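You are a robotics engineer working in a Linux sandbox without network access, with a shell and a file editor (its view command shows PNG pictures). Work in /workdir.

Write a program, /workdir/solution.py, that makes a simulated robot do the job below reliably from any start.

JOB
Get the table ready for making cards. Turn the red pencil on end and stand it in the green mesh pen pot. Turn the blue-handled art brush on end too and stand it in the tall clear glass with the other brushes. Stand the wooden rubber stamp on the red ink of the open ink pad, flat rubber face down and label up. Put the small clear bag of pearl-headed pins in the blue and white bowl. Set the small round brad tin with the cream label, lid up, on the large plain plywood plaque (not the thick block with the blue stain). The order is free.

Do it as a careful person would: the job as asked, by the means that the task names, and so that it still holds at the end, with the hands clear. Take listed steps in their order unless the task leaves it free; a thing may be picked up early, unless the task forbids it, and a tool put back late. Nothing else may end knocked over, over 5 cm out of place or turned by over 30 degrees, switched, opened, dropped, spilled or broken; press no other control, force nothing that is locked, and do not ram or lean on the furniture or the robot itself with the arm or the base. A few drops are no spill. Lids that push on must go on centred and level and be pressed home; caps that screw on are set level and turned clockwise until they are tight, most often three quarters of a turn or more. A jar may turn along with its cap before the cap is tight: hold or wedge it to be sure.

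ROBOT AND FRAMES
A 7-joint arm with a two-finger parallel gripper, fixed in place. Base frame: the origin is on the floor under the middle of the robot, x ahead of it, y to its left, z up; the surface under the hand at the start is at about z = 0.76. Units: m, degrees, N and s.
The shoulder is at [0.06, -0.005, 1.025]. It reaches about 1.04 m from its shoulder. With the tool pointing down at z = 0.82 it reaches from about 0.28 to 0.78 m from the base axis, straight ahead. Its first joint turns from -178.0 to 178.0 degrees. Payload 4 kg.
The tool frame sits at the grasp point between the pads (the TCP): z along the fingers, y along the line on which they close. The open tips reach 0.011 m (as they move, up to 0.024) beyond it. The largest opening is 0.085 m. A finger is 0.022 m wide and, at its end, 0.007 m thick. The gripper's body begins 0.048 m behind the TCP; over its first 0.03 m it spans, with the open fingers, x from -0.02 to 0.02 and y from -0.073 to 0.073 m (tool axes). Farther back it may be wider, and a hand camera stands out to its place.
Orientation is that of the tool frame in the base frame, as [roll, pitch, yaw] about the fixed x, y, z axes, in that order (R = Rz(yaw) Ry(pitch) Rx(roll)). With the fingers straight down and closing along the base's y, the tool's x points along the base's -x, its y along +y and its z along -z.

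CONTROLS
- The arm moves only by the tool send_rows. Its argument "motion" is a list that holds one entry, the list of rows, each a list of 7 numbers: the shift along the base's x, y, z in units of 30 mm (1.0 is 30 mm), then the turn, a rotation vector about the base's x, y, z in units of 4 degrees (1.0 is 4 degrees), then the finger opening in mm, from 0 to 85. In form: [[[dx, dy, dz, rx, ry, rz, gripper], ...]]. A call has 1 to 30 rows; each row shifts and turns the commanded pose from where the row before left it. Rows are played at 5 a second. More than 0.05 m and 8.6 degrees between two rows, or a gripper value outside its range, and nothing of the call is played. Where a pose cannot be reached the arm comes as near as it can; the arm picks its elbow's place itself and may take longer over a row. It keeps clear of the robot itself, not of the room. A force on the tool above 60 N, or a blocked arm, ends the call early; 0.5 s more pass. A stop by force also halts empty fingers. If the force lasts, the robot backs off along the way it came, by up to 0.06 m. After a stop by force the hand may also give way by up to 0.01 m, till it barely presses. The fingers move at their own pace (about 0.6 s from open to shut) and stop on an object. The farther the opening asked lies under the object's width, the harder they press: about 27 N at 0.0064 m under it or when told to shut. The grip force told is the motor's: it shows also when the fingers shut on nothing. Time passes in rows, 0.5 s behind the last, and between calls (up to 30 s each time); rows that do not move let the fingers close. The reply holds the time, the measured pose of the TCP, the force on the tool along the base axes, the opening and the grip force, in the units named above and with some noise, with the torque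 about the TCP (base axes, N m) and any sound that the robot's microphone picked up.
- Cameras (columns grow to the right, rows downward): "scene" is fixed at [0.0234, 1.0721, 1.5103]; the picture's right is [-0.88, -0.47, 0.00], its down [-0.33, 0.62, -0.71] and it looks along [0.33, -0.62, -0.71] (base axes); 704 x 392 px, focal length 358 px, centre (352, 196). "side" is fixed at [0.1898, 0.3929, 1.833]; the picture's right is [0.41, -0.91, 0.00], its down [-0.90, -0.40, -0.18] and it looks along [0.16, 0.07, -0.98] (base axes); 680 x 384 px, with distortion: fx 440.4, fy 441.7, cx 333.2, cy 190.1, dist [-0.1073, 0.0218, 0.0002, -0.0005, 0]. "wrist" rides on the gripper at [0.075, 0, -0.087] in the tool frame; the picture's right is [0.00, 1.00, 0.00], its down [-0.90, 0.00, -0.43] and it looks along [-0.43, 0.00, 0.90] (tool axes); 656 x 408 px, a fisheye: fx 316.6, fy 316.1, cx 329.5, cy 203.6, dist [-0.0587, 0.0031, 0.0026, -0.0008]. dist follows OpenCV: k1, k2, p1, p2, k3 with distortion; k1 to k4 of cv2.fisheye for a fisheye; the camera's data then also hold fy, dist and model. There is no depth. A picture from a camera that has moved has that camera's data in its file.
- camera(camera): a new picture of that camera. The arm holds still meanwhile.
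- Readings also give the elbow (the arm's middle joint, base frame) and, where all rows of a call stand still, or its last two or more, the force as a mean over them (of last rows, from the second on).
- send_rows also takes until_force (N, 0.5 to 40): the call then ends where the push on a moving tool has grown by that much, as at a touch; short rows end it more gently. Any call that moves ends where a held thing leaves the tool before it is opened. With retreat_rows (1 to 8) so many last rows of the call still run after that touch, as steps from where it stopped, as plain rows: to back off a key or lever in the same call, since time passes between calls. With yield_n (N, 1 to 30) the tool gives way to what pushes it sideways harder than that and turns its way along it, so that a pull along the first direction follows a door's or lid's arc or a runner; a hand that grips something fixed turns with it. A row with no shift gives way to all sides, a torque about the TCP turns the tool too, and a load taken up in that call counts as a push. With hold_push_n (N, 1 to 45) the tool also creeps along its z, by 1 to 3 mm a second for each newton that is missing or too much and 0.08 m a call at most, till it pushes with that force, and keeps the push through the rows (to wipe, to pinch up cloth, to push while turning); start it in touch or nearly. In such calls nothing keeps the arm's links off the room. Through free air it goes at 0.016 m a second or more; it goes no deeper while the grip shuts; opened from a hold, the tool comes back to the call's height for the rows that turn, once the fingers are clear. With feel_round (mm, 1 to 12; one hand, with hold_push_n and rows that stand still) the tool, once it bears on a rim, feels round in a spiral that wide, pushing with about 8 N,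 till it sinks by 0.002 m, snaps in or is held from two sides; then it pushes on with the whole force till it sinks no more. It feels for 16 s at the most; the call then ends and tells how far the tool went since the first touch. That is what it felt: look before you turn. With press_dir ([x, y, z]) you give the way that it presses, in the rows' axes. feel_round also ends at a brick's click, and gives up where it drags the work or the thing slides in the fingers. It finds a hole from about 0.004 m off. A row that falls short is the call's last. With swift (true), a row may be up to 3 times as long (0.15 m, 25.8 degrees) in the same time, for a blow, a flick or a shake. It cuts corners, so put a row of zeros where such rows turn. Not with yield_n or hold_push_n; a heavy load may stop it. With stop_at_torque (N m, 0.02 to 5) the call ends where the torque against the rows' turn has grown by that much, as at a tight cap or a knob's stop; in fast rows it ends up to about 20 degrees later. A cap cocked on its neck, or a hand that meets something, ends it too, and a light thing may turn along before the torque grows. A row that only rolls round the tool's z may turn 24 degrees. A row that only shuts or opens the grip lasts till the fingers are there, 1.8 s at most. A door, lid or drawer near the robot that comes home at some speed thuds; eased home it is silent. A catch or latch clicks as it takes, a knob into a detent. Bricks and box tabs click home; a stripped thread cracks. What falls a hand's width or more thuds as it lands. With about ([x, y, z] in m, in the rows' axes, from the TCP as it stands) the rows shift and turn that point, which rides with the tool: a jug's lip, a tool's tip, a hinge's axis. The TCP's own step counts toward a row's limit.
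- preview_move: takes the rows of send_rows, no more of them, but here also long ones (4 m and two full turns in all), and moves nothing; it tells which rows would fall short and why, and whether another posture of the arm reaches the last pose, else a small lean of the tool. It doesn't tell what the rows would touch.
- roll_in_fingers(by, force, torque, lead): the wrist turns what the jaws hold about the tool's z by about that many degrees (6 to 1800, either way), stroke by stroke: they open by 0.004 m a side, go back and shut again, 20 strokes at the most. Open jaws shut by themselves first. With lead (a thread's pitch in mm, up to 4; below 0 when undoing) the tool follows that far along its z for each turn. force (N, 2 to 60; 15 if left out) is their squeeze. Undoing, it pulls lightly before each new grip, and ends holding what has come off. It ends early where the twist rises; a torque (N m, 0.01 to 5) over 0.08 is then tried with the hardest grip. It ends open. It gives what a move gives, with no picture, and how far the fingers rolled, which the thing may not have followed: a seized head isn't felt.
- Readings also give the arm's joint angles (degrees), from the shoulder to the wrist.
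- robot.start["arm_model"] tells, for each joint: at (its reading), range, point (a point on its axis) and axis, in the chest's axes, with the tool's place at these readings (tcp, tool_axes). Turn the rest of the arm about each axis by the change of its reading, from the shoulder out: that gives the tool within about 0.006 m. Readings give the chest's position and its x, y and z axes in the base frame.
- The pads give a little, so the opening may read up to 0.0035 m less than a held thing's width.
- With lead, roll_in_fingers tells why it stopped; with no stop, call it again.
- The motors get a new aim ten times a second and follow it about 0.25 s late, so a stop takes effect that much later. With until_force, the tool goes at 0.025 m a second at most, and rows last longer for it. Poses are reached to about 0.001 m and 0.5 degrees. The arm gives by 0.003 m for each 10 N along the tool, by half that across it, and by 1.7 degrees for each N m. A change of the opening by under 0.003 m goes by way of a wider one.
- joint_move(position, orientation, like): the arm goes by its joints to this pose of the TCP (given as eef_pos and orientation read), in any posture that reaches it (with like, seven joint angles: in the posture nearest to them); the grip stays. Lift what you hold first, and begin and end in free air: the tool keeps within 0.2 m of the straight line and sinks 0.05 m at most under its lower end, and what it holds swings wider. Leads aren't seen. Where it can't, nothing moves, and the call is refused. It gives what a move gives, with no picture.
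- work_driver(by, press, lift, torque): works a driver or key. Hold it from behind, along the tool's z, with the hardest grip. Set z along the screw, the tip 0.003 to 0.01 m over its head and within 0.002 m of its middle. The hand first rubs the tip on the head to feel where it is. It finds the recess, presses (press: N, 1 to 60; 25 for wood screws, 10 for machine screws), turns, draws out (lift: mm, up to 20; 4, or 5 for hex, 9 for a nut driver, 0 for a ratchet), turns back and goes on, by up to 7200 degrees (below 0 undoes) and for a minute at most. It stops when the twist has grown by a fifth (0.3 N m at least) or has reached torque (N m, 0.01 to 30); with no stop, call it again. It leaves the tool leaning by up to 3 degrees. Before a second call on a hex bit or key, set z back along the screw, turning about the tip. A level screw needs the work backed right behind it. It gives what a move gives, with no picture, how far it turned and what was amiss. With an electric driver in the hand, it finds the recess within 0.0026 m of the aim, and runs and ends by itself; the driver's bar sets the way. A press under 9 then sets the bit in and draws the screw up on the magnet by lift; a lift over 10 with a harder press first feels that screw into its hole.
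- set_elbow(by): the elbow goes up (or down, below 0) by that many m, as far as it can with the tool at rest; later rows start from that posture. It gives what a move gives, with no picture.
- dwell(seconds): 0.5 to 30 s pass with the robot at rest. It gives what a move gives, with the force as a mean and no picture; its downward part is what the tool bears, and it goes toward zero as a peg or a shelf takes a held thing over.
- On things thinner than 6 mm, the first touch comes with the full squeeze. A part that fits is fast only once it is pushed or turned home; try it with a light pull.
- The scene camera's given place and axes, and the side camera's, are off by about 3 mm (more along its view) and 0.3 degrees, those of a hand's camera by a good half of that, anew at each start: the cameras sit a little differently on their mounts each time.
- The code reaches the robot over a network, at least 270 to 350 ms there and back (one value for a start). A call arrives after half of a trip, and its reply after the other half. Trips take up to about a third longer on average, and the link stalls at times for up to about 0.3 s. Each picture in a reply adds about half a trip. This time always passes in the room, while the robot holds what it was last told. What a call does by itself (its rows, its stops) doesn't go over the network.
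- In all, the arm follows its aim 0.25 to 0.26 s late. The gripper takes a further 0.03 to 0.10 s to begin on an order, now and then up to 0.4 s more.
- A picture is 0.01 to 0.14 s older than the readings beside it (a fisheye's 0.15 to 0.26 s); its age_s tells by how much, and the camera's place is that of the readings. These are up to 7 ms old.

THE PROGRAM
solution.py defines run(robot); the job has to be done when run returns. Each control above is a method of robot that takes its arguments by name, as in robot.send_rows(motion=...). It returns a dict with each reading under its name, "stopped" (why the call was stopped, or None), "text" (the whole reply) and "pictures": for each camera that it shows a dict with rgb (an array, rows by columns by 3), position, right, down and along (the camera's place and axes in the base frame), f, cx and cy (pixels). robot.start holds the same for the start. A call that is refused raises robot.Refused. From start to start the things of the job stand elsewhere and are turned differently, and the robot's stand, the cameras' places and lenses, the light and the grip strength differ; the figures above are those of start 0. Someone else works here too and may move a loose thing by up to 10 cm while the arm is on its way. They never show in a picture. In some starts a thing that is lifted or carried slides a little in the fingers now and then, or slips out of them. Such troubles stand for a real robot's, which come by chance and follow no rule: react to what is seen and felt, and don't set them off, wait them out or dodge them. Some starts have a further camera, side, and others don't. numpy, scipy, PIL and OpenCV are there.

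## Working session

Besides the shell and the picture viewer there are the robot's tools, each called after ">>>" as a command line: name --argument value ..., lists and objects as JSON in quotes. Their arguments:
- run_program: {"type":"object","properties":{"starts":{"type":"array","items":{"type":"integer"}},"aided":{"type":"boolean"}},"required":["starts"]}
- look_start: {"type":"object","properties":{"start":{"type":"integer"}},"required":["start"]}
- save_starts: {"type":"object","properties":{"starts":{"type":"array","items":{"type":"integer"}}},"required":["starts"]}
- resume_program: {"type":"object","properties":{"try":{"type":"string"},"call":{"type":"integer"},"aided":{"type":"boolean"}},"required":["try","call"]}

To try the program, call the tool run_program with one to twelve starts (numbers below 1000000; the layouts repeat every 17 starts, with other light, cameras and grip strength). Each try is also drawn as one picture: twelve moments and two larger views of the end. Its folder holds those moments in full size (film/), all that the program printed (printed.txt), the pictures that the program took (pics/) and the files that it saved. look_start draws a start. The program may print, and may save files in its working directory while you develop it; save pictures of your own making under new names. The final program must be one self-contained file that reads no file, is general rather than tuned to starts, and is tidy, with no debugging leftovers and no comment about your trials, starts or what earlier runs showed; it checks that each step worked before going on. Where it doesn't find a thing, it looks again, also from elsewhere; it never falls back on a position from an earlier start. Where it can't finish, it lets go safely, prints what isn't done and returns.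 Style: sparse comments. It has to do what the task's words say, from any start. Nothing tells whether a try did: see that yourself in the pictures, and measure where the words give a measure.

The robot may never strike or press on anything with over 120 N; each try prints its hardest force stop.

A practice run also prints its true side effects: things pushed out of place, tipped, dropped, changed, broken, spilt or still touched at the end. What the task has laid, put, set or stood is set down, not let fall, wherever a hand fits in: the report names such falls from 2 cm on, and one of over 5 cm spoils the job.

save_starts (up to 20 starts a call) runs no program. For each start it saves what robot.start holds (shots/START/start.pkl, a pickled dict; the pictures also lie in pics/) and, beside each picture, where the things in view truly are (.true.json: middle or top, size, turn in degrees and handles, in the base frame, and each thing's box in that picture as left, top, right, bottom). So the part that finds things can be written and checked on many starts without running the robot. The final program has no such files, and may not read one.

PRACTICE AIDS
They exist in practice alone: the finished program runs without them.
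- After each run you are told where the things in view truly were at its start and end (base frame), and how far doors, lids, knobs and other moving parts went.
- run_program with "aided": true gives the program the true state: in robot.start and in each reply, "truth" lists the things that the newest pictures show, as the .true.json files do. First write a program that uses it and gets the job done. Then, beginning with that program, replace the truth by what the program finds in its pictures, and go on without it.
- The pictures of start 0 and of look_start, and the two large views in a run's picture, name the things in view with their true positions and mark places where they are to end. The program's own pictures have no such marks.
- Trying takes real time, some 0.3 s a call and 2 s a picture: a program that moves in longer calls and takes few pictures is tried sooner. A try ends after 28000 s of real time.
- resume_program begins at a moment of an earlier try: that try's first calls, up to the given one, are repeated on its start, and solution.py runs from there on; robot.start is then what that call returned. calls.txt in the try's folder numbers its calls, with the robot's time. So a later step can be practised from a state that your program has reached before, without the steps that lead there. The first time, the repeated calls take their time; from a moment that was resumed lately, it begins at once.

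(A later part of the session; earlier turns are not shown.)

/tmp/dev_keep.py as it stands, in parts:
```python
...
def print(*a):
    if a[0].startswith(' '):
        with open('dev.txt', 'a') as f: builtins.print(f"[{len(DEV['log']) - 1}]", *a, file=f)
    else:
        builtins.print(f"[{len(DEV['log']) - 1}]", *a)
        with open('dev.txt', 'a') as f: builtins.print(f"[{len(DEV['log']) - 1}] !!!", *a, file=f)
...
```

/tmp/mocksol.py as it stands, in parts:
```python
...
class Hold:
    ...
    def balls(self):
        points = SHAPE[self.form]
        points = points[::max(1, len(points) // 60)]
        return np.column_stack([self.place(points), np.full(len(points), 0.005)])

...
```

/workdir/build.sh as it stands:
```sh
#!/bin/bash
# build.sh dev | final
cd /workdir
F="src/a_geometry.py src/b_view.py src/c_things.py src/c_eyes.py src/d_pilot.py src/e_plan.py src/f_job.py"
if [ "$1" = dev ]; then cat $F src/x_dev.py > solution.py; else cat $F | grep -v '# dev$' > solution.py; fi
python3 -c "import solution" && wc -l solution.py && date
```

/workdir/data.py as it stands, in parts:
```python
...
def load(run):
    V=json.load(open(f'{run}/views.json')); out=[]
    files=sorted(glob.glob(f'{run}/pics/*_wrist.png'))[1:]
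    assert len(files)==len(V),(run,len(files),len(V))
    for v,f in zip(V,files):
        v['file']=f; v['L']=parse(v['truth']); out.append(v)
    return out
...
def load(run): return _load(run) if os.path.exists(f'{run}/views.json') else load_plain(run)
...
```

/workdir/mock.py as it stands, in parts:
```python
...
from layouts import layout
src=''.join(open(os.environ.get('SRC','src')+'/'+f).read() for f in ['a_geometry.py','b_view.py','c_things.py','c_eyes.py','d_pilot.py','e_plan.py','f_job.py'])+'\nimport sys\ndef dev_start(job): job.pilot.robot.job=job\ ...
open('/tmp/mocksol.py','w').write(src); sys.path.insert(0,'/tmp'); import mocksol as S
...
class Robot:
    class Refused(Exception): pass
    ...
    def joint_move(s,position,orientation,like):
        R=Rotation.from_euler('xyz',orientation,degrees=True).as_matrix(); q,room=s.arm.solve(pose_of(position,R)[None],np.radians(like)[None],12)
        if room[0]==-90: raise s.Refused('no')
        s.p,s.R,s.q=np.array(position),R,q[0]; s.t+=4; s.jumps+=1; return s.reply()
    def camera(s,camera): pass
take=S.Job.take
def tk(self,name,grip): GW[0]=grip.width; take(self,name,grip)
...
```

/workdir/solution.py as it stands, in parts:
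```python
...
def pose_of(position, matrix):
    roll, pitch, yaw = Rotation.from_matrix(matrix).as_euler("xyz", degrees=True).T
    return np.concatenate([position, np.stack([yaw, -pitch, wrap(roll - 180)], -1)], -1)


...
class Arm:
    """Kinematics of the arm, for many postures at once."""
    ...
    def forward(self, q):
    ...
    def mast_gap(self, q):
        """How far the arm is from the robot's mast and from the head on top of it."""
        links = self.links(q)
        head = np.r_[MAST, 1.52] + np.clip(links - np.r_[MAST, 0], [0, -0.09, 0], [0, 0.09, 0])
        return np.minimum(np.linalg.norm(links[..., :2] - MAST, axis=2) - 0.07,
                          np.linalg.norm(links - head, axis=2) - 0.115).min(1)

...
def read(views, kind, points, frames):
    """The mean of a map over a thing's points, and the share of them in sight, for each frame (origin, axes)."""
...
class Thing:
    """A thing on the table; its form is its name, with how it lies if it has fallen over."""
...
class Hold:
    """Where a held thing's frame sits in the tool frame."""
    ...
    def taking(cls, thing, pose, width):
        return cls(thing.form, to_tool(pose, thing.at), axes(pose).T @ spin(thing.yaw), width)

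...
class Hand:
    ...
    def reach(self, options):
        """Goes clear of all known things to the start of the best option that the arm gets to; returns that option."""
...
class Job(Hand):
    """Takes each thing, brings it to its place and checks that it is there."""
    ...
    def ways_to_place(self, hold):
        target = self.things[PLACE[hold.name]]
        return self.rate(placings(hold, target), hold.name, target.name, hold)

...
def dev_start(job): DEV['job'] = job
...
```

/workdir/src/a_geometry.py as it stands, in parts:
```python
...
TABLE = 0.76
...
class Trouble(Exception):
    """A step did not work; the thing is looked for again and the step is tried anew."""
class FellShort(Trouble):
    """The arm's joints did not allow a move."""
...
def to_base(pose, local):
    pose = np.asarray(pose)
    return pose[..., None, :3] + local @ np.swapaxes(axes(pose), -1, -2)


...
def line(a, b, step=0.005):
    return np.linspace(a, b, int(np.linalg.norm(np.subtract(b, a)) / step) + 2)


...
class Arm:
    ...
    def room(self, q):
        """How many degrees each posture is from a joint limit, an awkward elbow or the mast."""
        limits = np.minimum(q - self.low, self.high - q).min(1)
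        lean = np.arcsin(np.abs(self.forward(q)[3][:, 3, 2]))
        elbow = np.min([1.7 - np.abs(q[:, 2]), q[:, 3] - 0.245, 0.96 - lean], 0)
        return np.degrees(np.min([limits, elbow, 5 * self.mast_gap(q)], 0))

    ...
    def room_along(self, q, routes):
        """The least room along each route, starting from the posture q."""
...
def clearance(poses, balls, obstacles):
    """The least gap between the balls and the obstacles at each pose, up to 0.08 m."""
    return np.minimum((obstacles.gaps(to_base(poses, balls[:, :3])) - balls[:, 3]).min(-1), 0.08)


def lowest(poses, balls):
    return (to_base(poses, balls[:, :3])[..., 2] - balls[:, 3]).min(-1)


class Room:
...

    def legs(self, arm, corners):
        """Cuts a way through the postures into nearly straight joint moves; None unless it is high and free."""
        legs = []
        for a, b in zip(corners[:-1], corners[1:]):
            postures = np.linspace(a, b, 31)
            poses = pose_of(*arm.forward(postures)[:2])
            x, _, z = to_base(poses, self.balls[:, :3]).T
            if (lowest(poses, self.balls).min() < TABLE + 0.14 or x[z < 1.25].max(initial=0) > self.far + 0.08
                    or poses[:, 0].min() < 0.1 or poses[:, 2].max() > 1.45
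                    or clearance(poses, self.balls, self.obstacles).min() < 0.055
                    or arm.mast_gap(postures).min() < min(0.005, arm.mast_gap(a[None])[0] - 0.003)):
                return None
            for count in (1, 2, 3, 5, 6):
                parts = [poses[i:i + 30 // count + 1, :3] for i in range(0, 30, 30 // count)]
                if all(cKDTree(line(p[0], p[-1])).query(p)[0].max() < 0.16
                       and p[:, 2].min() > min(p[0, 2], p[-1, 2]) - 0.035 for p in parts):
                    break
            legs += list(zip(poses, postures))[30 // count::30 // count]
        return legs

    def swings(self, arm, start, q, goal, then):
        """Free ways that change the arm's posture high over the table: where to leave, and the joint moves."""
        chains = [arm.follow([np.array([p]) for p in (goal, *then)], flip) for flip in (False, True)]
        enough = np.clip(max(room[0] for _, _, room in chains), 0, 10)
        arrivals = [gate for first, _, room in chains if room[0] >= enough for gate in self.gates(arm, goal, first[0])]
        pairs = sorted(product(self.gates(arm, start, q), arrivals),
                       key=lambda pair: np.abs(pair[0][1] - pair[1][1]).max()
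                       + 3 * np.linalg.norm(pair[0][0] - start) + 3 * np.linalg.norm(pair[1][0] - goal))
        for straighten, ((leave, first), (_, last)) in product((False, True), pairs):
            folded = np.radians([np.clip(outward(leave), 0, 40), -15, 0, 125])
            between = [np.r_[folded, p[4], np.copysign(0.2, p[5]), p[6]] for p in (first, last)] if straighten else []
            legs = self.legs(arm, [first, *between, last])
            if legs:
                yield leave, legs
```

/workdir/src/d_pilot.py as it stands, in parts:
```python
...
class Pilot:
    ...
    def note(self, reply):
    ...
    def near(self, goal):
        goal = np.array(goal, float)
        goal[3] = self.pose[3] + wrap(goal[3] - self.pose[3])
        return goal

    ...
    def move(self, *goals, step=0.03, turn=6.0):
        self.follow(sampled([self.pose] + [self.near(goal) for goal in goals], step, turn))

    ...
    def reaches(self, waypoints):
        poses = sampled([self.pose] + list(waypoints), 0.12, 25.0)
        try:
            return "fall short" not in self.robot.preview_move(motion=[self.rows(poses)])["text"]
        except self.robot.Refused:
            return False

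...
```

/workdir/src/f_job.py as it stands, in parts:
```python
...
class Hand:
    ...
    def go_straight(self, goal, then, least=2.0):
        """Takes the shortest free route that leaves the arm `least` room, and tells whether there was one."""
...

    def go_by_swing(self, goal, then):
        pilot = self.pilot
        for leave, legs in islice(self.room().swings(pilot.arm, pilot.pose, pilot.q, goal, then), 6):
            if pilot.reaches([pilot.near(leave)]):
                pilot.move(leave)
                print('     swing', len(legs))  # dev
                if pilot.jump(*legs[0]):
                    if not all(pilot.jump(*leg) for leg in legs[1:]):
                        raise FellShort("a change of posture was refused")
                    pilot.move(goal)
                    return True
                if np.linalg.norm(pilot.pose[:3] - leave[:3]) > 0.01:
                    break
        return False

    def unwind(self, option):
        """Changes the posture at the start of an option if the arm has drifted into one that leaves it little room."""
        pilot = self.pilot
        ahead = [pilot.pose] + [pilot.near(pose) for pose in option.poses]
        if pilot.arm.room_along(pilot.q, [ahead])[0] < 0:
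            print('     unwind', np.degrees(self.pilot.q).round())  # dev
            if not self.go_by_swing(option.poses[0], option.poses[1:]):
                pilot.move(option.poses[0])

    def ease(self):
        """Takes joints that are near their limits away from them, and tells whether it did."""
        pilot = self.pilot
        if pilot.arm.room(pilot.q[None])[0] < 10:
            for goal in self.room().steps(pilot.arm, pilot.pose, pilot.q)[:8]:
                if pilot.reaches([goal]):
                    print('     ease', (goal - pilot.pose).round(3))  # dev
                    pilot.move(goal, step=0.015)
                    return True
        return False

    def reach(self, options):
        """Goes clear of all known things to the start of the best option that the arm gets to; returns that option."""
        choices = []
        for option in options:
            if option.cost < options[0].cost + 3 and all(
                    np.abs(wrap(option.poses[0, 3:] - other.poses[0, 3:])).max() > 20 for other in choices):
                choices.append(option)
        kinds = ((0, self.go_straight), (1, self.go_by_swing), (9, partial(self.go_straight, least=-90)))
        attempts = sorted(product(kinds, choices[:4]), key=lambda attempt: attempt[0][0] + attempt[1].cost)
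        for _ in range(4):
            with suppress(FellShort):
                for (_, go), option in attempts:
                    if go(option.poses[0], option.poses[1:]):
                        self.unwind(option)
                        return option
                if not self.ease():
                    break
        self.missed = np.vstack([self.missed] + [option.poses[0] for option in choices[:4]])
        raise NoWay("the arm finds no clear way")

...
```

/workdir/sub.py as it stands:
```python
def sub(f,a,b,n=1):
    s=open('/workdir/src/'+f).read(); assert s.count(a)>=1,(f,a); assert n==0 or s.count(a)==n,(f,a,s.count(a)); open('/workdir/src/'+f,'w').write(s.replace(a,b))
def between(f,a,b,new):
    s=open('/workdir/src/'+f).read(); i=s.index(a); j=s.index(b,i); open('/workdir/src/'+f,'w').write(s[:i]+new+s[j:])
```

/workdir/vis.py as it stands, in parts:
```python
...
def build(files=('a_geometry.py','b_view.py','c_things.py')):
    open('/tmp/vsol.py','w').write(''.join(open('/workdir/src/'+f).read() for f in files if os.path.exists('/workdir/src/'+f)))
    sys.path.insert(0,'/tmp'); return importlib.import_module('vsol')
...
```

```bash
cd /workdir && cat src/x_probe.py src/x_fallen_probe.py; python3 - <<'EOF'
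import json
L=json.load(open('/workdir/runs/031_start358/views.json'))
for i in (44,45,46): print(i,L[i]['pose'],L[i]['hold'],L[i]['things'],L[i]['tag'])
EOF
ls runs/031_start358; cat runs/030*/printed.txt | head -20 | cut -c1-400
```

```text
def run(robot):
    job = Job(robot)
    job.eyes.job = job
    job.survey()
    for n in ('bowl', 'plaque', 'bag', 'tin', 'pad', 'stamp', 'pot', 'pencil', 'brush'):
        try: job.inspect(n)
        except Trouble as t: print(n, t)
    job.study_glass()


def run(robot):
    job = Job(robot); dev_start(job); pilot = job.pilot
    job.survey(list(HEIGHT))
    variant = int(round(job.things['tin'].at[0] * 20) + round(job.things['tin'].at[1] * 20)) % 2
    def truth(name):
        return [{k: t[k] for k in ('centre', 'tilt', 'yaw') if k in t} for t in DEV['log'][-1]['truth'] if NAMES.get(t['name']) == name]
    def drop(name, height, tilt):
        job.inspect(name); thing = job.things[name]
        grip = job.best_grip(thing, {})
        if grip is None: raise Trouble('no grip')
        job.take(name, grip)
        others = job.obstacles(name)
        spots = sorted(job.free_spots(thing), key=lambda s: s[0] - 60 * min(.07, others.gaps(s[1].points()).min()))[:60]
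        ways = job.rate([w for c, m in spots for w in settings(job.hold, m.at, [m.yaw], c)], name, hold=job.hold)
        way = job.reach(ways)
        pose = way.poses[-1].copy(); pose[2] += height; pose[4] += tilt
        with suppress(FellShort): pilot.move(pose)
        place = job.hold.frame(pilot.pose)[0]
        pilot.fingers(OPEN); job.hold = None; thing.at = np.r_[place[:2], TABLE]; job.eyes.dropped.add(name)
        job.inspect(name)
        print(name, height, tilt, place.round(3), truth(name), job.things[name].form, job.things[name].spot().round(3))
    for name, list_ in (('bag', ((.12, 25), (.15, -25), (.1, 35), (.15, 30))), ('tin', ((.1, 0), (.18, 10)))):
        for height, tilt in list_:
            try:
                drop(name, height, tilt)
                if job.things[name].form != name: break
            except Trouble as e:
                print(name, e, truth(name)); job.recover()
                if 'not found' in str(e): break
        if name == 'bag' and truth(name): print('settled', job.settle(name), truth(name))
44 [0.3226, 0.1726, 0.8032, -34.60000000000002, 55.099999999999994, -0.09999999999999432] None {'stamp': [0.7627311430936643, 0.32501935584628205, 0.774, 122.4635909630993], 'pad': [0.7616000000000005, 0.3241000000000008, 0.76, 301.6835517787162], 'tin': [0.21209340964971904, 0.428346027373463, 0.769, 26.866372102324583], 'plaque': [0.21160000000000043, 0.4271000000000012, 0.76, 86.80817574479559], 'bag': [0.4068796300799368, 0.7811352670387087, 0.782, -23.866018517316885], 'bowl': [0.40550000000000036, 0.7800000000000011, 0.76, 0.0], 'brush': [0.3988292329071656, 0.1211746698245554, 0.76, 145.18512669136948], 'glass': [0.5286000000000003, 0.1559000000000006, 0.76, 0.0], 'pencil': [0.24580000000000013, 0.3197000000000007, 0.76, 161.00065500849274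], 'pot': [0.4612000000000003, 0.38270000000000076, 0.76, 0.0]} look/take/bring
45 [0.3311, 0.1686, 0.7837, -34.8, 54.50000000000001, 0.10000000000002274] None {'stamp': [0.7627311430936643, 0.32501935584628205, 0.774, 122.4635909630993], 'pad': [0.7616000000000005, 0.3241000000000008, 0.76, 301.6835517787162], 'tin': [0.21209340964971904, 0.428346027373463, 0.769, 26.866372102324583], 'plaque': [0.21160000000000043, 0.4271000000000012, 0.76, 86.80817574479559], 'bag': [0.4068796300799368, 0.7811352670387087, 0.782, -23.866018517316885], 'bowl': [0.40550000000000036, 0.7800000000000011, 0.76, 0.0], 'brush': [0.39862923290716573, 0.12097466982455539, 0.76, 145.32416912652454], 'glass': [0.5286000000000003, 0.1559000000000006, 0.76, 0.0], 'pencil': [0.24580000000000013, 0.3197000000000007, 0.76, 161.00065500849274], 'pot': [0.4612000000000003, 0.38270000000000076, 0.76, 0.0]} look/take/bring
46 [0.4034, 0.1129, 1.095, 18.8, 39.6, -0.19999999999998863] None {'stamp': [0.7627311430936643, 0.32501935584628205, 0.774, 122.4635909630993], 'pad': [0.7616000000000005, 0.3241000000000008, 0.76, 301.6835517787162], 'tin': [0.21209340964971904, 0.428346027373463, 0.769, 26.866372102324583], 'plaque': [0.21160000000000043, 0.4271000000000012, 0.76, 86.80817574479559], 'bag': [0.4068796300799368, 0.7811352670387087, 0.782, -23.866018517316885], 'bowl': [0.40550000000000036, 0.7800000000000011, 0.76, 0.0], 'brush': [0.30301186491504933, 0.07729429965134159, 0.76, 101.84341677088308], 'glass': [0.5286000000000003, 0.1559000000000006, 0.76, 0.0], 'pencil': [0.24580000000000013, 0.3197000000000007, 0.76, 161.00065500849274], 'pot': [0.4612000000000003, 0.38270000000000076, 0.76, 0.0]} look/look_from/views_of
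calls.txt
dev.txt
film
film.png
pics
printed.txt
solution.py
views.json
True [  0.27   0.27   1.1  128.76  33.21  21.48]
True [ 0.21  0.28  1.15 67.96 22.93 75.72]
DBG refused it found no way there; nothing moved
False [  0.24   0.27   1.25  52.85 -16.62 114.37]
True [ 0.21  0.31  1.17 64.23 18.34 89.59]
True [  0.22   0.33   1.2   62.79  12.74 102.43]
True [  0.23   0.34   1.22  63.62   6.74 115.19]
```

```bash
cd /workdir && ls -d runs/028* runs/029* runs/030*; tail -50 runs/030*/solution.py | cut -c1-260
```

```text
runs/028_start345
runs/029_start1
runs/029_start2
runs/029_start3
runs/030_start1

    def move(self, *goals, step=0.03, turn=6.0):
        self.follow(sampled([self.pose] + [self.near(goal) for goal in goals], step, turn))

    def feel(self, goal, force=4.0, step=0.004):
        """Moves toward the goal until something is touched, and tells whether it was."""
        stopped = self.play(sampled([self.pose, self.near(goal)], step, 3.0), until_force=force)
        if stopped: print('     feel:', stopped, (self.pose - self.near(goal))[:3].round(4), self.force)  # dev
        return bool(stopped)

    def land(self, goal, force):
        """Lowers the hand till it touches near the goal; returns how far above the goal that was, or None."""
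        touched = (self.feel(shifted(goal, 0.005 * UP), force + 1)
                   or self.feel(shifted(goal, -0.014 * UP), force, 0.0012))
        return self.pose[2] - goal[2] if touched else None

    def fingers(self, width, rows=1):
        aims = np.linspace(self.width, width, rows + 1)[1:]
        self.aim = width
        self.note(self.robot.send_rows(motion=[[[0, 0, 0, 0, 0, 0, 1000 * min(w, OPEN)] for w in aims]]))

    def reaches(self, waypoints):
        poses = sampled([self.pose] + list(waypoints), 0.12, 25.0)
        try:
            return "fall short" not in self.robot.preview_move(motion=[self.rows(poses)])["text"]
        except self.robot.Refused:
            return False

    def jump(self, pose, q):
        orientation = Rotation.from_matrix(axes(pose)).as_euler("xyz", degrees=True)
        try:
            stopped = self.note(self.robot.joint_move(position=pose[:3].tolist(), orientation=orientation.tolist(),
                                                      like=np.degrees(q).tolist()))
        except self.robot.Refused:
            print('DBG refused', sys.exc_info()[1])  # dev
            return False
        if stopped:
            raise Trouble(f"a move was stopped ({stopped})")
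        return True

import sys
def run(robot):
    pilot = Pilot(robot)
    for q in ([-16, 36, -37, 114, -70, 110, 28], [5, 50, -38, 96, -66, 111, 45]):
        q = np.radians(q)
        for part in (0.34, 0.5, 1.0):
            m = pilot.q + part * (q - pilot.q)
            pose = pose_of(*pilot.arm.forward(m[None])[:2])[0]
            print(pilot.jump(pose, m), pose.round(2))
        robot.camera(camera="wrist")
```

```bash
cd /workdir && tail -32 runs/028*/solution.py | cut -c1-300; cat runs/028*/printed.txt | head -30 | cut -c1-300
```

```text
def run(robot):
    print(robot.start.get("joint angles"), robot.start.get("elbow"))
    r = robot.camera(camera="scene")
    print(r["text"])
    try:
        robot.camera(camera="side")
    except robot.Refused as e:
        print(e)
[121.4, 39.2, 107.6, 120.1, -73.0, 48.0, -123.7] [-0.0683, 0.239, 1.3458]
taken
```

```bash
cd /workdir && cat > mkprobe.py <<'EOF'
import json,sys,pickle,subprocess
run,idx,name,width=sys.argv[1],int(sys.argv[2]),sys.argv[3],float(sys.argv[4])
L=json.load(open(f'runs/{run}/views.json'))[idx]
st=pickle.load(open('shots/1/start.pkl','rb'))
base={k:(st[k]) for k in ('arm_model','chest position','chest axes','orientation')}
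subprocess.run(['./build.sh','dev'])
open('solution.py','a').write(f'''
BASE={base!r}
THINGS={L['things']!r}
GRIP={L['pose']!r}
def run(robot):
    print('keys', list(robot.start))
    start=dict(robot.start)
    arm=Arm(BASE)
    robot.start.setdefault('arm_model',BASE['arm_model'])
    job=Job(robot); dev_start(job); pilot=job.pilot; pilot.arm=arm; pilot.aim=0.0
    for n,s in THINGS.items(): job.things[n]=Thing(n,np.array(s[:3]),s[3])
    job.far=max(t.at[0] for t in job.things.values())
    job.hold=Hold.taking(job.things[{name!r}],np.array(GRIP),{width})
    print('q',np.degrees(pilot.q).round(),pilot.pose.round(3))
'''+open('probe_body.py').read())
EOF
cat > probe_body.py <<'EOF'
    ways=job.ways_to_place(job.hold)
    jump=pilot.jump
    def j(pose,q):
        print('jump from',np.degrees(pilot.q).round(),pilot.pose.round(2),'to',np.degrees(q).round(),pose.round(2),'gap',arm.mast_gap(np.linspace(pilot.q,q,31)).min().round(3))
        if jump(pose,q): return True
        a=pilot.q.copy()
        for part in (.2,.4,.6,.8,1):
            m=a+part*(q-a); p=pose_of(*arm.forward(m[None])[:2])[0]
            ok=jump(p,m); print('  part',part,ok,np.degrees(m).round(),p.round(2),np.degrees(pilot.q).round())
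            robot.camera(camera='scene')
            if not ok: break
        raise KeyboardInterrupt
    pilot.jump=j
    try: job.reach(ways)
    except KeyboardInterrupt: pass
EOF
python3 mkprobe.py 031_start358 45 brush 0.008
```

```text
1891 solution.py
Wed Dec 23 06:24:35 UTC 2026
```

>>> resume_program --try "031_start358" --call 176

```text
start 358: the program ran to its end; ended at 370 s after 13 calls; force stops 0; side effects: brush jar art brush3 is still touched; picture: runs/032_start358/film.png
truly, at the start (base frame, m): pencil middle [0.249, 0.319, 0.764], turned 161.0 degrees; pen pot middle [0.463, 0.382, 0.809], turned 179.0 degrees; art brush middle [0.394, 0.182, 0.765], turned 85.0 degrees; tall glass middle [0.53, 0.155, 0.835], turned -138.0 degrees; rubber stamp middle [0.635, 0.406, 0.774], turned 28.0 degrees; ink pad top [0.762, 0.323, 0.774], turned -58.0 degrees; bag of pearl pins middle [0.494, 0.523, 0.783], turned 30.0 degrees; cereal bowl middle [0.406, 0.78, 0.79], turned -169.0 degrees; round brad tin middle [0.606, 0.522, 0.769], turned -138.0 degrees; plywood plaque middle [0.213, 0.427, 0.764], turned 86.0 degrees; art brush middle [0.519, 0.137, 0.886], turned -120.0 degrees; art brush middle [0.531, 0.133, 0.886], turned -89.0 degrees; art brush middle [0.55, 0.153, 0.884], turned -44.0 degrees; cream mount board middle [0.5, 0.05, 0.761], turned -81.0 degrees; grey mount board middle [0.595, 0.05, 0.761], turned -97.0 degrees
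truly, at the end (base frame, m): pencil middle [0.249, 0.319, 0.764], turned 161.0 degrees; pen pot middle [0.463, 0.382, 0.809], turned 179.0 degrees; art brush middle [0.476, 0.217, 1.153], turned -44.0 degrees; tall glass middle [0.53, 0.155, 0.835], turned -138.0 degrees; rubber stamp middle [0.764, 0.324, 0.788], turned 122.0 degrees; ink pad top [0.762, 0.323, 0.774], turned -58.0 degrees; bag of pearl pins middle [0.407, 0.782, 0.804], turned -24.0 degrees; cereal bowl middle [0.406, 0.78, 0.79], turned -169.0 degrees; round brad tin middle [0.213, 0.427, 0.778], turned -111.0 degrees; plywood plaque middle [0.213, 0.427, 0.764], turned 86.0 degrees; art brush middle [0.519, 0.137, 0.886], turned -120.0 degrees; art brush middle [0.531, 0.133, 0.886], turned -89.0 degrees; art brush middle [0.55, 0.153, 0.884], turned -44.0 degrees
truly, parts that move: right chest handle turns from -50 (shut) to 78 (open) degrees: 70 at the start, 70 to 70 on the way, 70 at the end; right chest buckle turns from 170 (shut) to 0 (open) degrees: 22 at the start, 22 to 22 on the way, 22 at the end; charm organiser right clip turns from 0 (shut) to 100 (open) degrees: -0 at the start, -0 to -0 on the way, -0 at the end
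[-1] keys ['stopped', 'text', 'time_s', 'eef_pos', 'orientation', 'ft_force', 'moment', 'grip_width', 'grasp_force', 'joint angles', 'elbow', "joints allow a turn about the tool's z of", 'chest position', 'chest axes', 'pictures', 'arm_model']
[-1] q [  75.   44.   -4.  131. -115.  -59.    4.] [  0.331   0.169   0.835 -34.7    54.8     0.   ]
[-1] jump from [  82.   12.  -15.  134. -139.  -82.   24.] [  0.25   0.12   1.   -34.6   54.8   -0.1 ] to [  50.    5.    0.   77. -148.  -82.  -63.] [  0.46   0.22   1.24 166.31 -35.5   -0.05] gap 0.042
[-1] DBG refused it found no way there; nothing moved
```

```bash
cd /workdir && cat runs/032_start358/dev.txt | cut -c1-200; cat runs/032_start358/calls.txt | tail -15
```

```text
[-1] !!! keys ['stopped', 'text', 'time_s', 'eef_pos', 'orientation', 'ft_force', 'moment', 'grip_width', 'grasp_force', 'joint angles', 'elbow', "joints allow a turn about the tool's z of", 'chest po
[-1] !!! q [  75.   44.   -4.  131. -115.  -59.    4.] [  0.331   0.169   0.835 -34.7    54.8     0.   ]
[-1]      swing 1
[-1] !!! jump from [  82.   12.  -15.  134. -139.  -82.   24.] [  0.25   0.12   1.   -34.6   54.8   -0.1 ] to [  50.    5.    0.   77. -148.  -82.  -63.] [  0.46   0.22   1.24 166.31 -35.5   -0.05] ga
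[-1] !!! DBG refused it found no way there; nothing moved
[-1]   part 0.2 True [  75.   11.  -12.  122. -141.  -82.    6.] [  0.26   0.17   1.01 -77.99  39.22  27.92] [  74.   11.  -13.  122. -141.  -82.    6.]
[-1]   part 0.4 True [  69.    9.   -9.  111. -143.  -82.  -11.] [   0.29    0.21    1.05 -105.94   17.04   36.49] [  70.    9.   -7.  111. -143.  -82.  -11.]
[-1]   part 0.6 True [  63.    8.   -6.  100. -145.  -82.  -28.] [   0.34    0.23    1.1  -130.27   -5.49   34.38] [  66.    8.   -2.  100. -145.  -82.  -28.]
[-1]   part 0.8 True [  56.    6.   -3.   88. -147.  -82.  -46.] [   0.4     0.24    1.16 -158.01  -24.73   22.71] [  56.    6.   -2.   88. -147.  -82.  -45.]
[-1]   part 1 True [  50.    5.    0.   77. -148.  -82.  -63.] [  0.46   0.22   1.24 166.31 -35.5   -0.05] [  52.    4.    2.   77. -149.  -82.  -63.]
174 349.6 s send_rows
175 351.0 s send_rows
176 352.5 s send_rows
177 354.5 s preview_move
178 356.8 s send_rows
179 359.1 s joint_move
180 359.4 s camera
181 361.5 s joint_move
182 361.9 s camera
183 363.9 s joint_move
184 364.3 s camera
185 366.4 s joint_move
186 366.8 s camera
187 368.9 s joint_move
188 369.3 s camera
```

```bash
cd /workdir && export OMP_NUM_THREADS=1 OPENBLAS_NUM_THREADS=1 && cat > /tmp/e2.py <<'EOF'
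import sys; sys.path.insert(0,'/workdir')
from sub import *
s=open('/workdir/src/d_pilot.py').read()
a=s.index('    def jump(self, pose, q):')
open('/workdir/src/d_pilot.py','w').write(s[:a]+'''    def jump(self, q, halvings=3):
        """Goes by the joints to a posture, in halves if the whole is refused, and tells whether it got there."""
        (position,), (matrix,), _, _ = self.arm.forward(q[None])
        orientation = Rotation.from_matrix(matrix).as_euler("xyz", degrees=True)
        try:
            stopped = self.note(self.robot.joint_move(position=position.tolist(), orientation=orientation.tolist(),
                                                      like=np.degrees(q).tolist()))
        except self.robot.Refused:
            print('     refused', halvings, np.degrees(self.q).round(), np.degrees(q).round())  # dev
            return halvings > 0 and all(self.jump(part, halvings - 1) for part in ((self.q + q) / 2, q))
        if stopped:
            raise Trouble(f"a move was stopped ({stopped})")
        return True
''')
between('a_geometry.py','    def legs(self, arm, corners):','    def swings(self','''    def lets_swing(self, arm, first, last):
        """Whether a joint move between two postures stays high and free."""
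        postures = np.linspace(first, last, 31)
        poses = pose_of(*arm.forward(postures)[:2])
        x, _, z = to_base(poses, self.balls[:, :3]).T
        return (lowest(poses, self.balls).min() > TABLE + 0.14 and x[z < 1.25].max(initial=0) < self.far + 0.08
                and poses[:, 0].min() > 0.1 and poses[:, 2].max() < 1.45
                and clearance(poses, self.balls, self.obstacles).min() > 0.055
                and arm.mast_gap(postures).min() > min(0.005, arm.mast_gap(first[None])[0] - 0.003))

''')
sub('a_geometry.py','''            legs = self.legs(arm, [first, *between, last])
            if legs:
                yield leave, legs''','''            corners = [first, *between, last]
            if all(self.lets_swing(arm, a, b) for a, b in zip(corners, corners[1:])):
                yield leave, corners[1:]''')
sub('a_geometry.py','where to leave, and the joint moves."""','where to leave, and the postures."""')
between('f_job.py','    def go_by_swing(self','    def ease(self','''    def go_by_swing(self, goal, then):
        pilot = self.pilot
        for leave, postures in islice(self.room().swings(pilot.arm, pilot.pose, pilot.q, goal, then), 6):
            if pilot.reaches([pilot.near(leave)]):
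                pilot.move(leave)
                print('     swing', len(postures))  # dev
                if all(pilot.jump(q) for q in postures):
                    pilot.move(goal)
                    return True
                print('DBG swing refused')  # dev
                if np.linalg.norm(pilot.pose[:3] - leave[:3]) > 0.01:
                    break
        return False

    def unwind(self, goal, then):
        """Changes the posture if the arm has drifted into one that leaves it no room for the poses to come."""
        pilot = self.pilot
        if pilot.arm.room_along(pilot.q, [[pilot.pose, *map(pilot.near, (goal, *then))]])[0] < 0:
            print('     unwind', np.degrees(self.pilot.q).round())  # dev
            if not (self.go_by_swing(goal, then) or self.go_straight(goal, then, least=-90)):
                raise FellShort("the arm has no room")

''')
sub('f_job.py','self.unwind(option)','self.unwind(option.poses[0], option.poses[1:])')
EOF
python3 /tmp/e2.py && cat > /tmp/e3.py <<'EOF'
s=open('/workdir/mock.py').read()
s=s.replace("        if room[0]==-90: raise s.Refused('no')\n","""        if room[0]==-90: raise s.Refused('no')
        P=s.arm.forward(np.linspace(s.q,q[0],21))[0]
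        if cKDTree(line(P[0],P[-1])).query(P)[0].max()>.2 or P[:,2].min()<min(P[0,2],P[-1,2])-.05: raise s.Refused('no')
""")
open('/workdir/mock.py','w').write(s)
EOF
python3 /tmp/e3.py; awk 'length>120 && !/# dev$/' src/[a-f]*.py; time TROUBLE=1 python3 mock.py 0 17 2>&1 | cut -c1-420
```

```text
< truncated: earlier output is in /tmp/bash_jobs.1000/67be1d029ba4/stdout >
'] ['st1.71', 'ti0.0', 'ti0.0', 'ba2.36', 'br0.5', 'pe2.32'] [] ['tin: the tin is not seen where it was', 'bag: the bowl is not seen where it was']
0 t=518 calls=227 pics=115 jumps=2 mast=0.012 sw=40 low=1.14 cpu=55 placed=5 wild 0 unw 0 ['brush', 'pencil'] ['st0.69', 'ti0.18', 'ba4.01', 'br2.53', 'br2.56', 'pe1.53', 'pe0.08', 'pe0.08', 'pe0.08'] ['move glass', 'move pad', 'move pad', 'move pencil', 'slip pencil', 'move pot', 'slip pencil'] ['stamp: the pad is not seen where it was', 'stamp: the pad is not seen where it was', 'stamp: things have been moved', 'br
2 t=491 calls=198 pics=113 jumps=6 mast=0.008 sw=44 low=1.07 cpu=38 placed=5 wild 0 unw 0 [] ['st0.5', 'st0.5', 'ti0.34', 'ti0.32', 'ba1.98', 'br0.4', 'br0.4', 'br0.4', 'pe0.08'] ['slip brush', 'move brush', 'move glass', 'move glass'] ['stamp: the stamp is not seen where it was', 'stamp: the pad is not seen where it was', 'tin: the tin is not seen where it was', 'brush: a move was stopped (the held thing left)', 'br
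3 t=520 calls=223 pics=111 jumps=1 mast=0.064 sw=48 low=1.14 cpu=40 placed=5 wild 0 unw 0 ['brush'] ['st0.61', 'st0.55', 'ti0.0', 'ti0.0', 'ti1.63', 'ba1.97', 'br0.3', 'br0.3', 'pe0.03'] ['slip tin', 'slip tin', 'move pot', 'move pot', 'slip pencil'] ['stamp: the stamp is not seen where it was', 'stamp: the pad is not seen where it was', 'tin: a move was stopped (the held thing left)', 'tin: the plaque is not seen wh
4 t=1076 calls=432 pics=207 jumps=7 mast=-0.024 sw=56 low=1.05 cpu=120 placed=4 wild 6 unw 2 ['stamp', 'brush', 'brush', 'brush', 'pencil', 'stamp'] ['st3.64', 'st0.0', 'st0.0', 'st0.0', 'st1.17', 'st0.45', 'ti0.0', 'ti0.0', 'ba2.86', 'br0.58', 'pe0.34', 'st1.02', 'st1.17', 'st1.17', 'st0.0', 'st0.03', 'st0.17'] ['stamp on its end', 'slip stamp', 'rolled', 'stamp on its back', 'slip stamp', 'move stamp', 'rolled', 'r
6 t=411 calls=175 pics=89 jumps=1 mast=0.024 sw=42 low=1.16 cpu=37 placed=5 wild 0 unw 0 ['bag', 'brush'] ['st0.73', 'ti0.0', 'ba3.61', 'ba4.54', 'br0.83', 'pe0.28'] ['move bag', 'move bag'] ['bag: things have been moved', 'brush: the glass is not seen where it was']
5 t=1094 calls=452 pics=231 jumps=14 mast=0.012 sw=47 low=1.09 cpu=139 placed=5 wild 0 unw 0 ['stamp', 'stamp', 'bag', 'brush', 'brush', 'brush'] ['st1.71', 'st0.0', 'st0.88', 'st1.53', 'ti0.2', 'ba2.56', 'ba2.56', 'br0.65', 'br0.65', 'br0.65', 'br0.65', 'br1.31', 'br0.65', 'pe0.28', 'br0.65'] ['stamp on its back', 'slip stamp', 'rolled', 'BAD RELEASE [0.456 0.192 0.79 ] [-0.  0. -1.]', 'rolled', 'move bag', 'slip br
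7 t=444 calls=193 pics=106 jumps=1 mast=0.007 sw=50 low=1.13 cpu=30 placed=5 wild 0 unw 0 [] ['st0.67', 'ti0.18', 'ba2.57', 'ba2.57', 'ba8.44', 'br0.3', 'pe0.23'] ['move brush', 'bag on its face', 'slip bag', 'slip brush'] ['stamp: the pad is not seen where it was', 'stamp: the pad is not seen where it was', 'tin: the plaque is not seen where it was', 'tin: the plaque is not seen where it was', 'bag: the bag is not s
8 t=510 calls=215 pics=124 jumps=1 mast=0.013 sw=44 low=1.18 cpu=56 placed=5 wild 0 unw 0 [] ['st3.29', 'ti0.0', 'ti0.0', 'ba2.74', 'ba2.74', 'ba2.74', 'br0.75', 'pe0.47', 'ba5.19'] ['slip tin', 'bag on its face', 'slip bag', 'move glass', 'move glass'] ['stamp: the pad is not seen where it was', 'stamp: the pad is not seen where it was', 'tin: a move was stopped (the held thing left)', 'bag: the bag is not seen wher
9 t=524 calls=217 pics=114 jumps=16 mast=0.034 sw=44 low=1.14 cpu=81 placed=5 wild 0 unw 0 ['brush'] ['st3.53', 'st3.53', 'ti0.18', 'ba2.29', 'br0.47', 'br0.47', 'br0.47', 'br0.47', 'pe0.03'] ['slip brush'] ['stamp: the stamp is not seen where it was', 'brush: the brush is not seen where it was', 'brush: a move was stopped (the held thing left)', 'brush: the brush is not seen where it was']
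11 t=541 calls=221 pics=103 jumps=13 mast=0.031 sw=49 low=1.18 cpu=59 placed=5 wild 0 unw 0 ['pencil'] ['st1.09', 'st1.09', 'st1.09', 'ti0.18', 'ti0.18', 'ba5.14', 'br0.5', 'br2.9', 'pe0.53'] ['slip tin', 'slip brush', 'move pot', 'slip pencil
Still running in the background as job /tmp/bash_jobs.1000/67be1d029ba4 (pid 12764).
```

```bash
cd /workdir && cut -c1-125 /tmp/bash_jobs.1000/67be1d029ba4/stdout; grep -c CRASH /tmp/bash_jobs.1000/67be1d029ba4/stdout; grep "^4 " /tmp/bash_jobs.1000/67be1d029ba4/stdout;  cat /tmp/bash_jobs.1000/67be1d029ba4/stderr
```

```text
1 t=383 calls=167 pics=82 jumps=7 mast=0.024 sw=29 low=1.16 cpu=33 placed=5 wild 0 unw 0 ['brush'] ['st1.71', 'ti0.0', 'ti0.0
0 t=518 calls=227 pics=115 jumps=2 mast=0.012 sw=40 low=1.14 cpu=55 placed=5 wild 0 unw 0 ['brush', 'pencil'] ['st0.69', 'ti0
2 t=491 calls=198 pics=113 jumps=6 mast=0.008 sw=44 low=1.07 cpu=38 placed=5 wild 0 unw 0 [] ['st0.5', 'st0.5', 'ti0.34', 'ti
3 t=520 calls=223 pics=111 jumps=1 mast=0.064 sw=48 low=1.14 cpu=40 placed=5 wild 0 unw 0 ['brush'] ['st0.61', 'st0.55', 'ti0
4 t=1076 calls=432 pics=207 jumps=7 mast=-0.024 sw=56 low=1.05 cpu=120 placed=4 wild 6 unw 2 ['stamp', 'brush', 'brush', 'bru
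6 t=411 calls=175 pics=89 jumps=1 mast=0.024 sw=42 low=1.16 cpu=37 placed=5 wild 0 unw 0 ['bag', 'brush'] ['st0.73', 'ti0.0',
5 t=1094 calls=452 pics=231 jumps=14 mast=0.012 sw=47 low=1.09 cpu=139 placed=5 wild 0 unw 0 ['stamp', 'stamp', 'bag', 'brush
7 t=444 calls=193 pics=106 jumps=1 mast=0.007 sw=50 low=1.13 cpu=30 placed=5 wild 0 unw 0 [] ['st0.67', 'ti0.18', 'ba2.57', '
8 t=510 calls=215 pics=124 jumps=1 mast=0.013 sw=44 low=1.18 cpu=56 placed=5 wild 0 unw 0 [] ['st3.29', 'ti0.0', 'ti0.0', 'ba
9 t=524 calls=217 pics=114 jumps=16 mast=0.034 sw=44 low=1.14 cpu=81 placed=5 wild 0 unw 0 ['brush'] ['st3.53', 'st3.53', 'ti
11 t=541 calls=221 pics=103 jumps=13 mast=0.031 sw=49 low=1.18 cpu=59 placed=5 wild 0 unw 0 ['pencil'] ['st1.09', 'st1.09', '
10 t=817 calls=348 pics=164 jumps=4 mast=0.005 sw=53 low=1.13 cpu=114 placed=5 wild 0 unw 0 ['stamp', 'stamp', 'stamp', 'stam
12 t=656 calls=283 pics=152 jumps=3 mast=0.028 sw=43 low=1.14 cpu=66 placed=5 wild 0 unw 0 ['brush', 'brush', 'brush'] ['st0.
13 t=706 calls=269 pics=157 jumps=10 mast=-0.001 sw=56 low=1.16 cpu=67 placed=5 wild 3 unw 1 ['brush', 'brush', 'brush'] ['st
14 t=526 calls=230 pics=115 jumps=9 mast=0.008 sw=43 low=1.14 cpu=52 placed=5 wild 0 unw 1 ['stamp', 'brush', 'brush'] ['st1.
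15 t=631 calls=273 pics=124 jumps=4 mast=0.040 sw=48 low=1.18 cpu=72 placed=5 wild 0 unw 0 ['stamp', 'stamp', 'stamp', 'brush
16 t=869 calls=354 pics=165 jumps=5 mast=0.021 sw=48 low=1.14 cpu=90 placed=5 wild 0 unw 0 ['stamp', 'stamp', 'stamp', 'brush
0
4 t=1076 calls=432 pics=207 jumps=7 mast=-0.024 sw=56 low=1.05 cpu=120 placed=4 wild 6 unw 2 ['stamp', 'brush', 'brush', 'brush', 'pencil', 'stamp'] ['st3.64', 'st0.0', 'st0.0', 'st0.0', 'st1.17', 'st0.45', 'ti0.0', 'ti0.0', 'ba2.86', 'br0.58', 'pe0.34', 'st1.02', 'st1.17', 'st1.17', 'st0.0', 'st0.03', 'st0.17'] ['stamp on its end', 'slip stamp', 'rolled', 'stamp on its back', 'slip stamp', 'move stamp', 'rolled', 'r

real	10m6.298s
user	18m55.662s
sys	0m0.599s
```

```bash
cd /workdir && python3 - <<'EOF'
import pickle,numpy as np
from scipy.spatial.transform import Rotation
np.set_printoptions(suppress=True,precision=4)
for k in (1,5,5003):
    st=pickle.load(open(f'shots/{k}/start.pkl','rb')); m=st['arm_model']
    print(m['at'],st['joint angles']); print(np.array(m['tool_axes'])); print(Rotation.from_euler('xyz',st['orientation'],degrees=True).as_matrix())
EOF
sed -n 30,50p runs/025_start331/calls.txt | tr '\n' ';'; cat runs/025_start331/printed.txt | head
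```

```text
[36.31, 13.74, -2.05, 68.48, 0.49, 97.78, 141.75] [36.3, 13.7, -2.0, 68.5, 0.5, 97.8, 141.8]
[[-1.      0.0003 -0.0001]
 [ 0.0003  1.      0.    ]
 [ 0.0001  0.     -1.    ]]
[[-1.  0.  0.]
 [ 0.  1.  0.]
 [ 0.  0. -1.]]
[98.8, 9.25, -1.22, 82.08, 0.19, 88.62, 80.03] [98.8, 9.3, -1.2, 82.1, 0.2, 88.6, 80.0]
[[-1.     -0.0005  0.0002]
 [-0.0005  1.      0.0009]
 [-0.0002  0.0009 -1.    ]]
[[-1.  0. -0.]
 [ 0.  1. -0.]
 [ 0. -0. -1.]]
[45.54, 2.42, -0.14, 89.54, 0.0, 88.03, 134.31] [45.5, 2.4, -0.1, 89.5, 0.0, 88.0, 134.3]
[[-1.      0.0003  0.    ]
 [ 0.0003  1.      0.0001]
 [ 0.      0.0001 -1.    ]]
[[-1. -0.  0.]
 [-0.  1. -0.]
 [ 0. -0. -1.]]
30 78.6 s send_rows;31 80.1 s send_rows;32 81.6 s send_rows;33 83.8 s preview_move;34 85.9 s send_rows;35 87.0 s send_rows;36 88.0 s preview_move;37 90.9 s send_rows;38 92.6 s send_rows;39 92.9 s camera;40 94.6 s preview_move;41 97.6 s send_rows;42 98.0 s camera;43 100.6 s preview_move;44 103.4 s send_rows;45 103.8 s camera;46 106.1 s preview_move;47 109.1 s send_rows;48 109.5 s camera;49 114.5 s preview_move;50 116.2 s send_rows;stamp: a move was stopped (stopped in row 7: the held thing left the tool; the commanded pose is now the measured one)
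stamp: the stamp is not seen where it was
stamp: the stamp is not seen where it was
stamp: the fingers missed the stamp
stamp: the fingers missed the stamp
stamp: the fingers missed the stamp
stamp: the stamp is not seen where it was
stamp: the stamp is not seen where it was
stamp: the stamp is not seen where it was
stamp: the fingers missed the stamp
```

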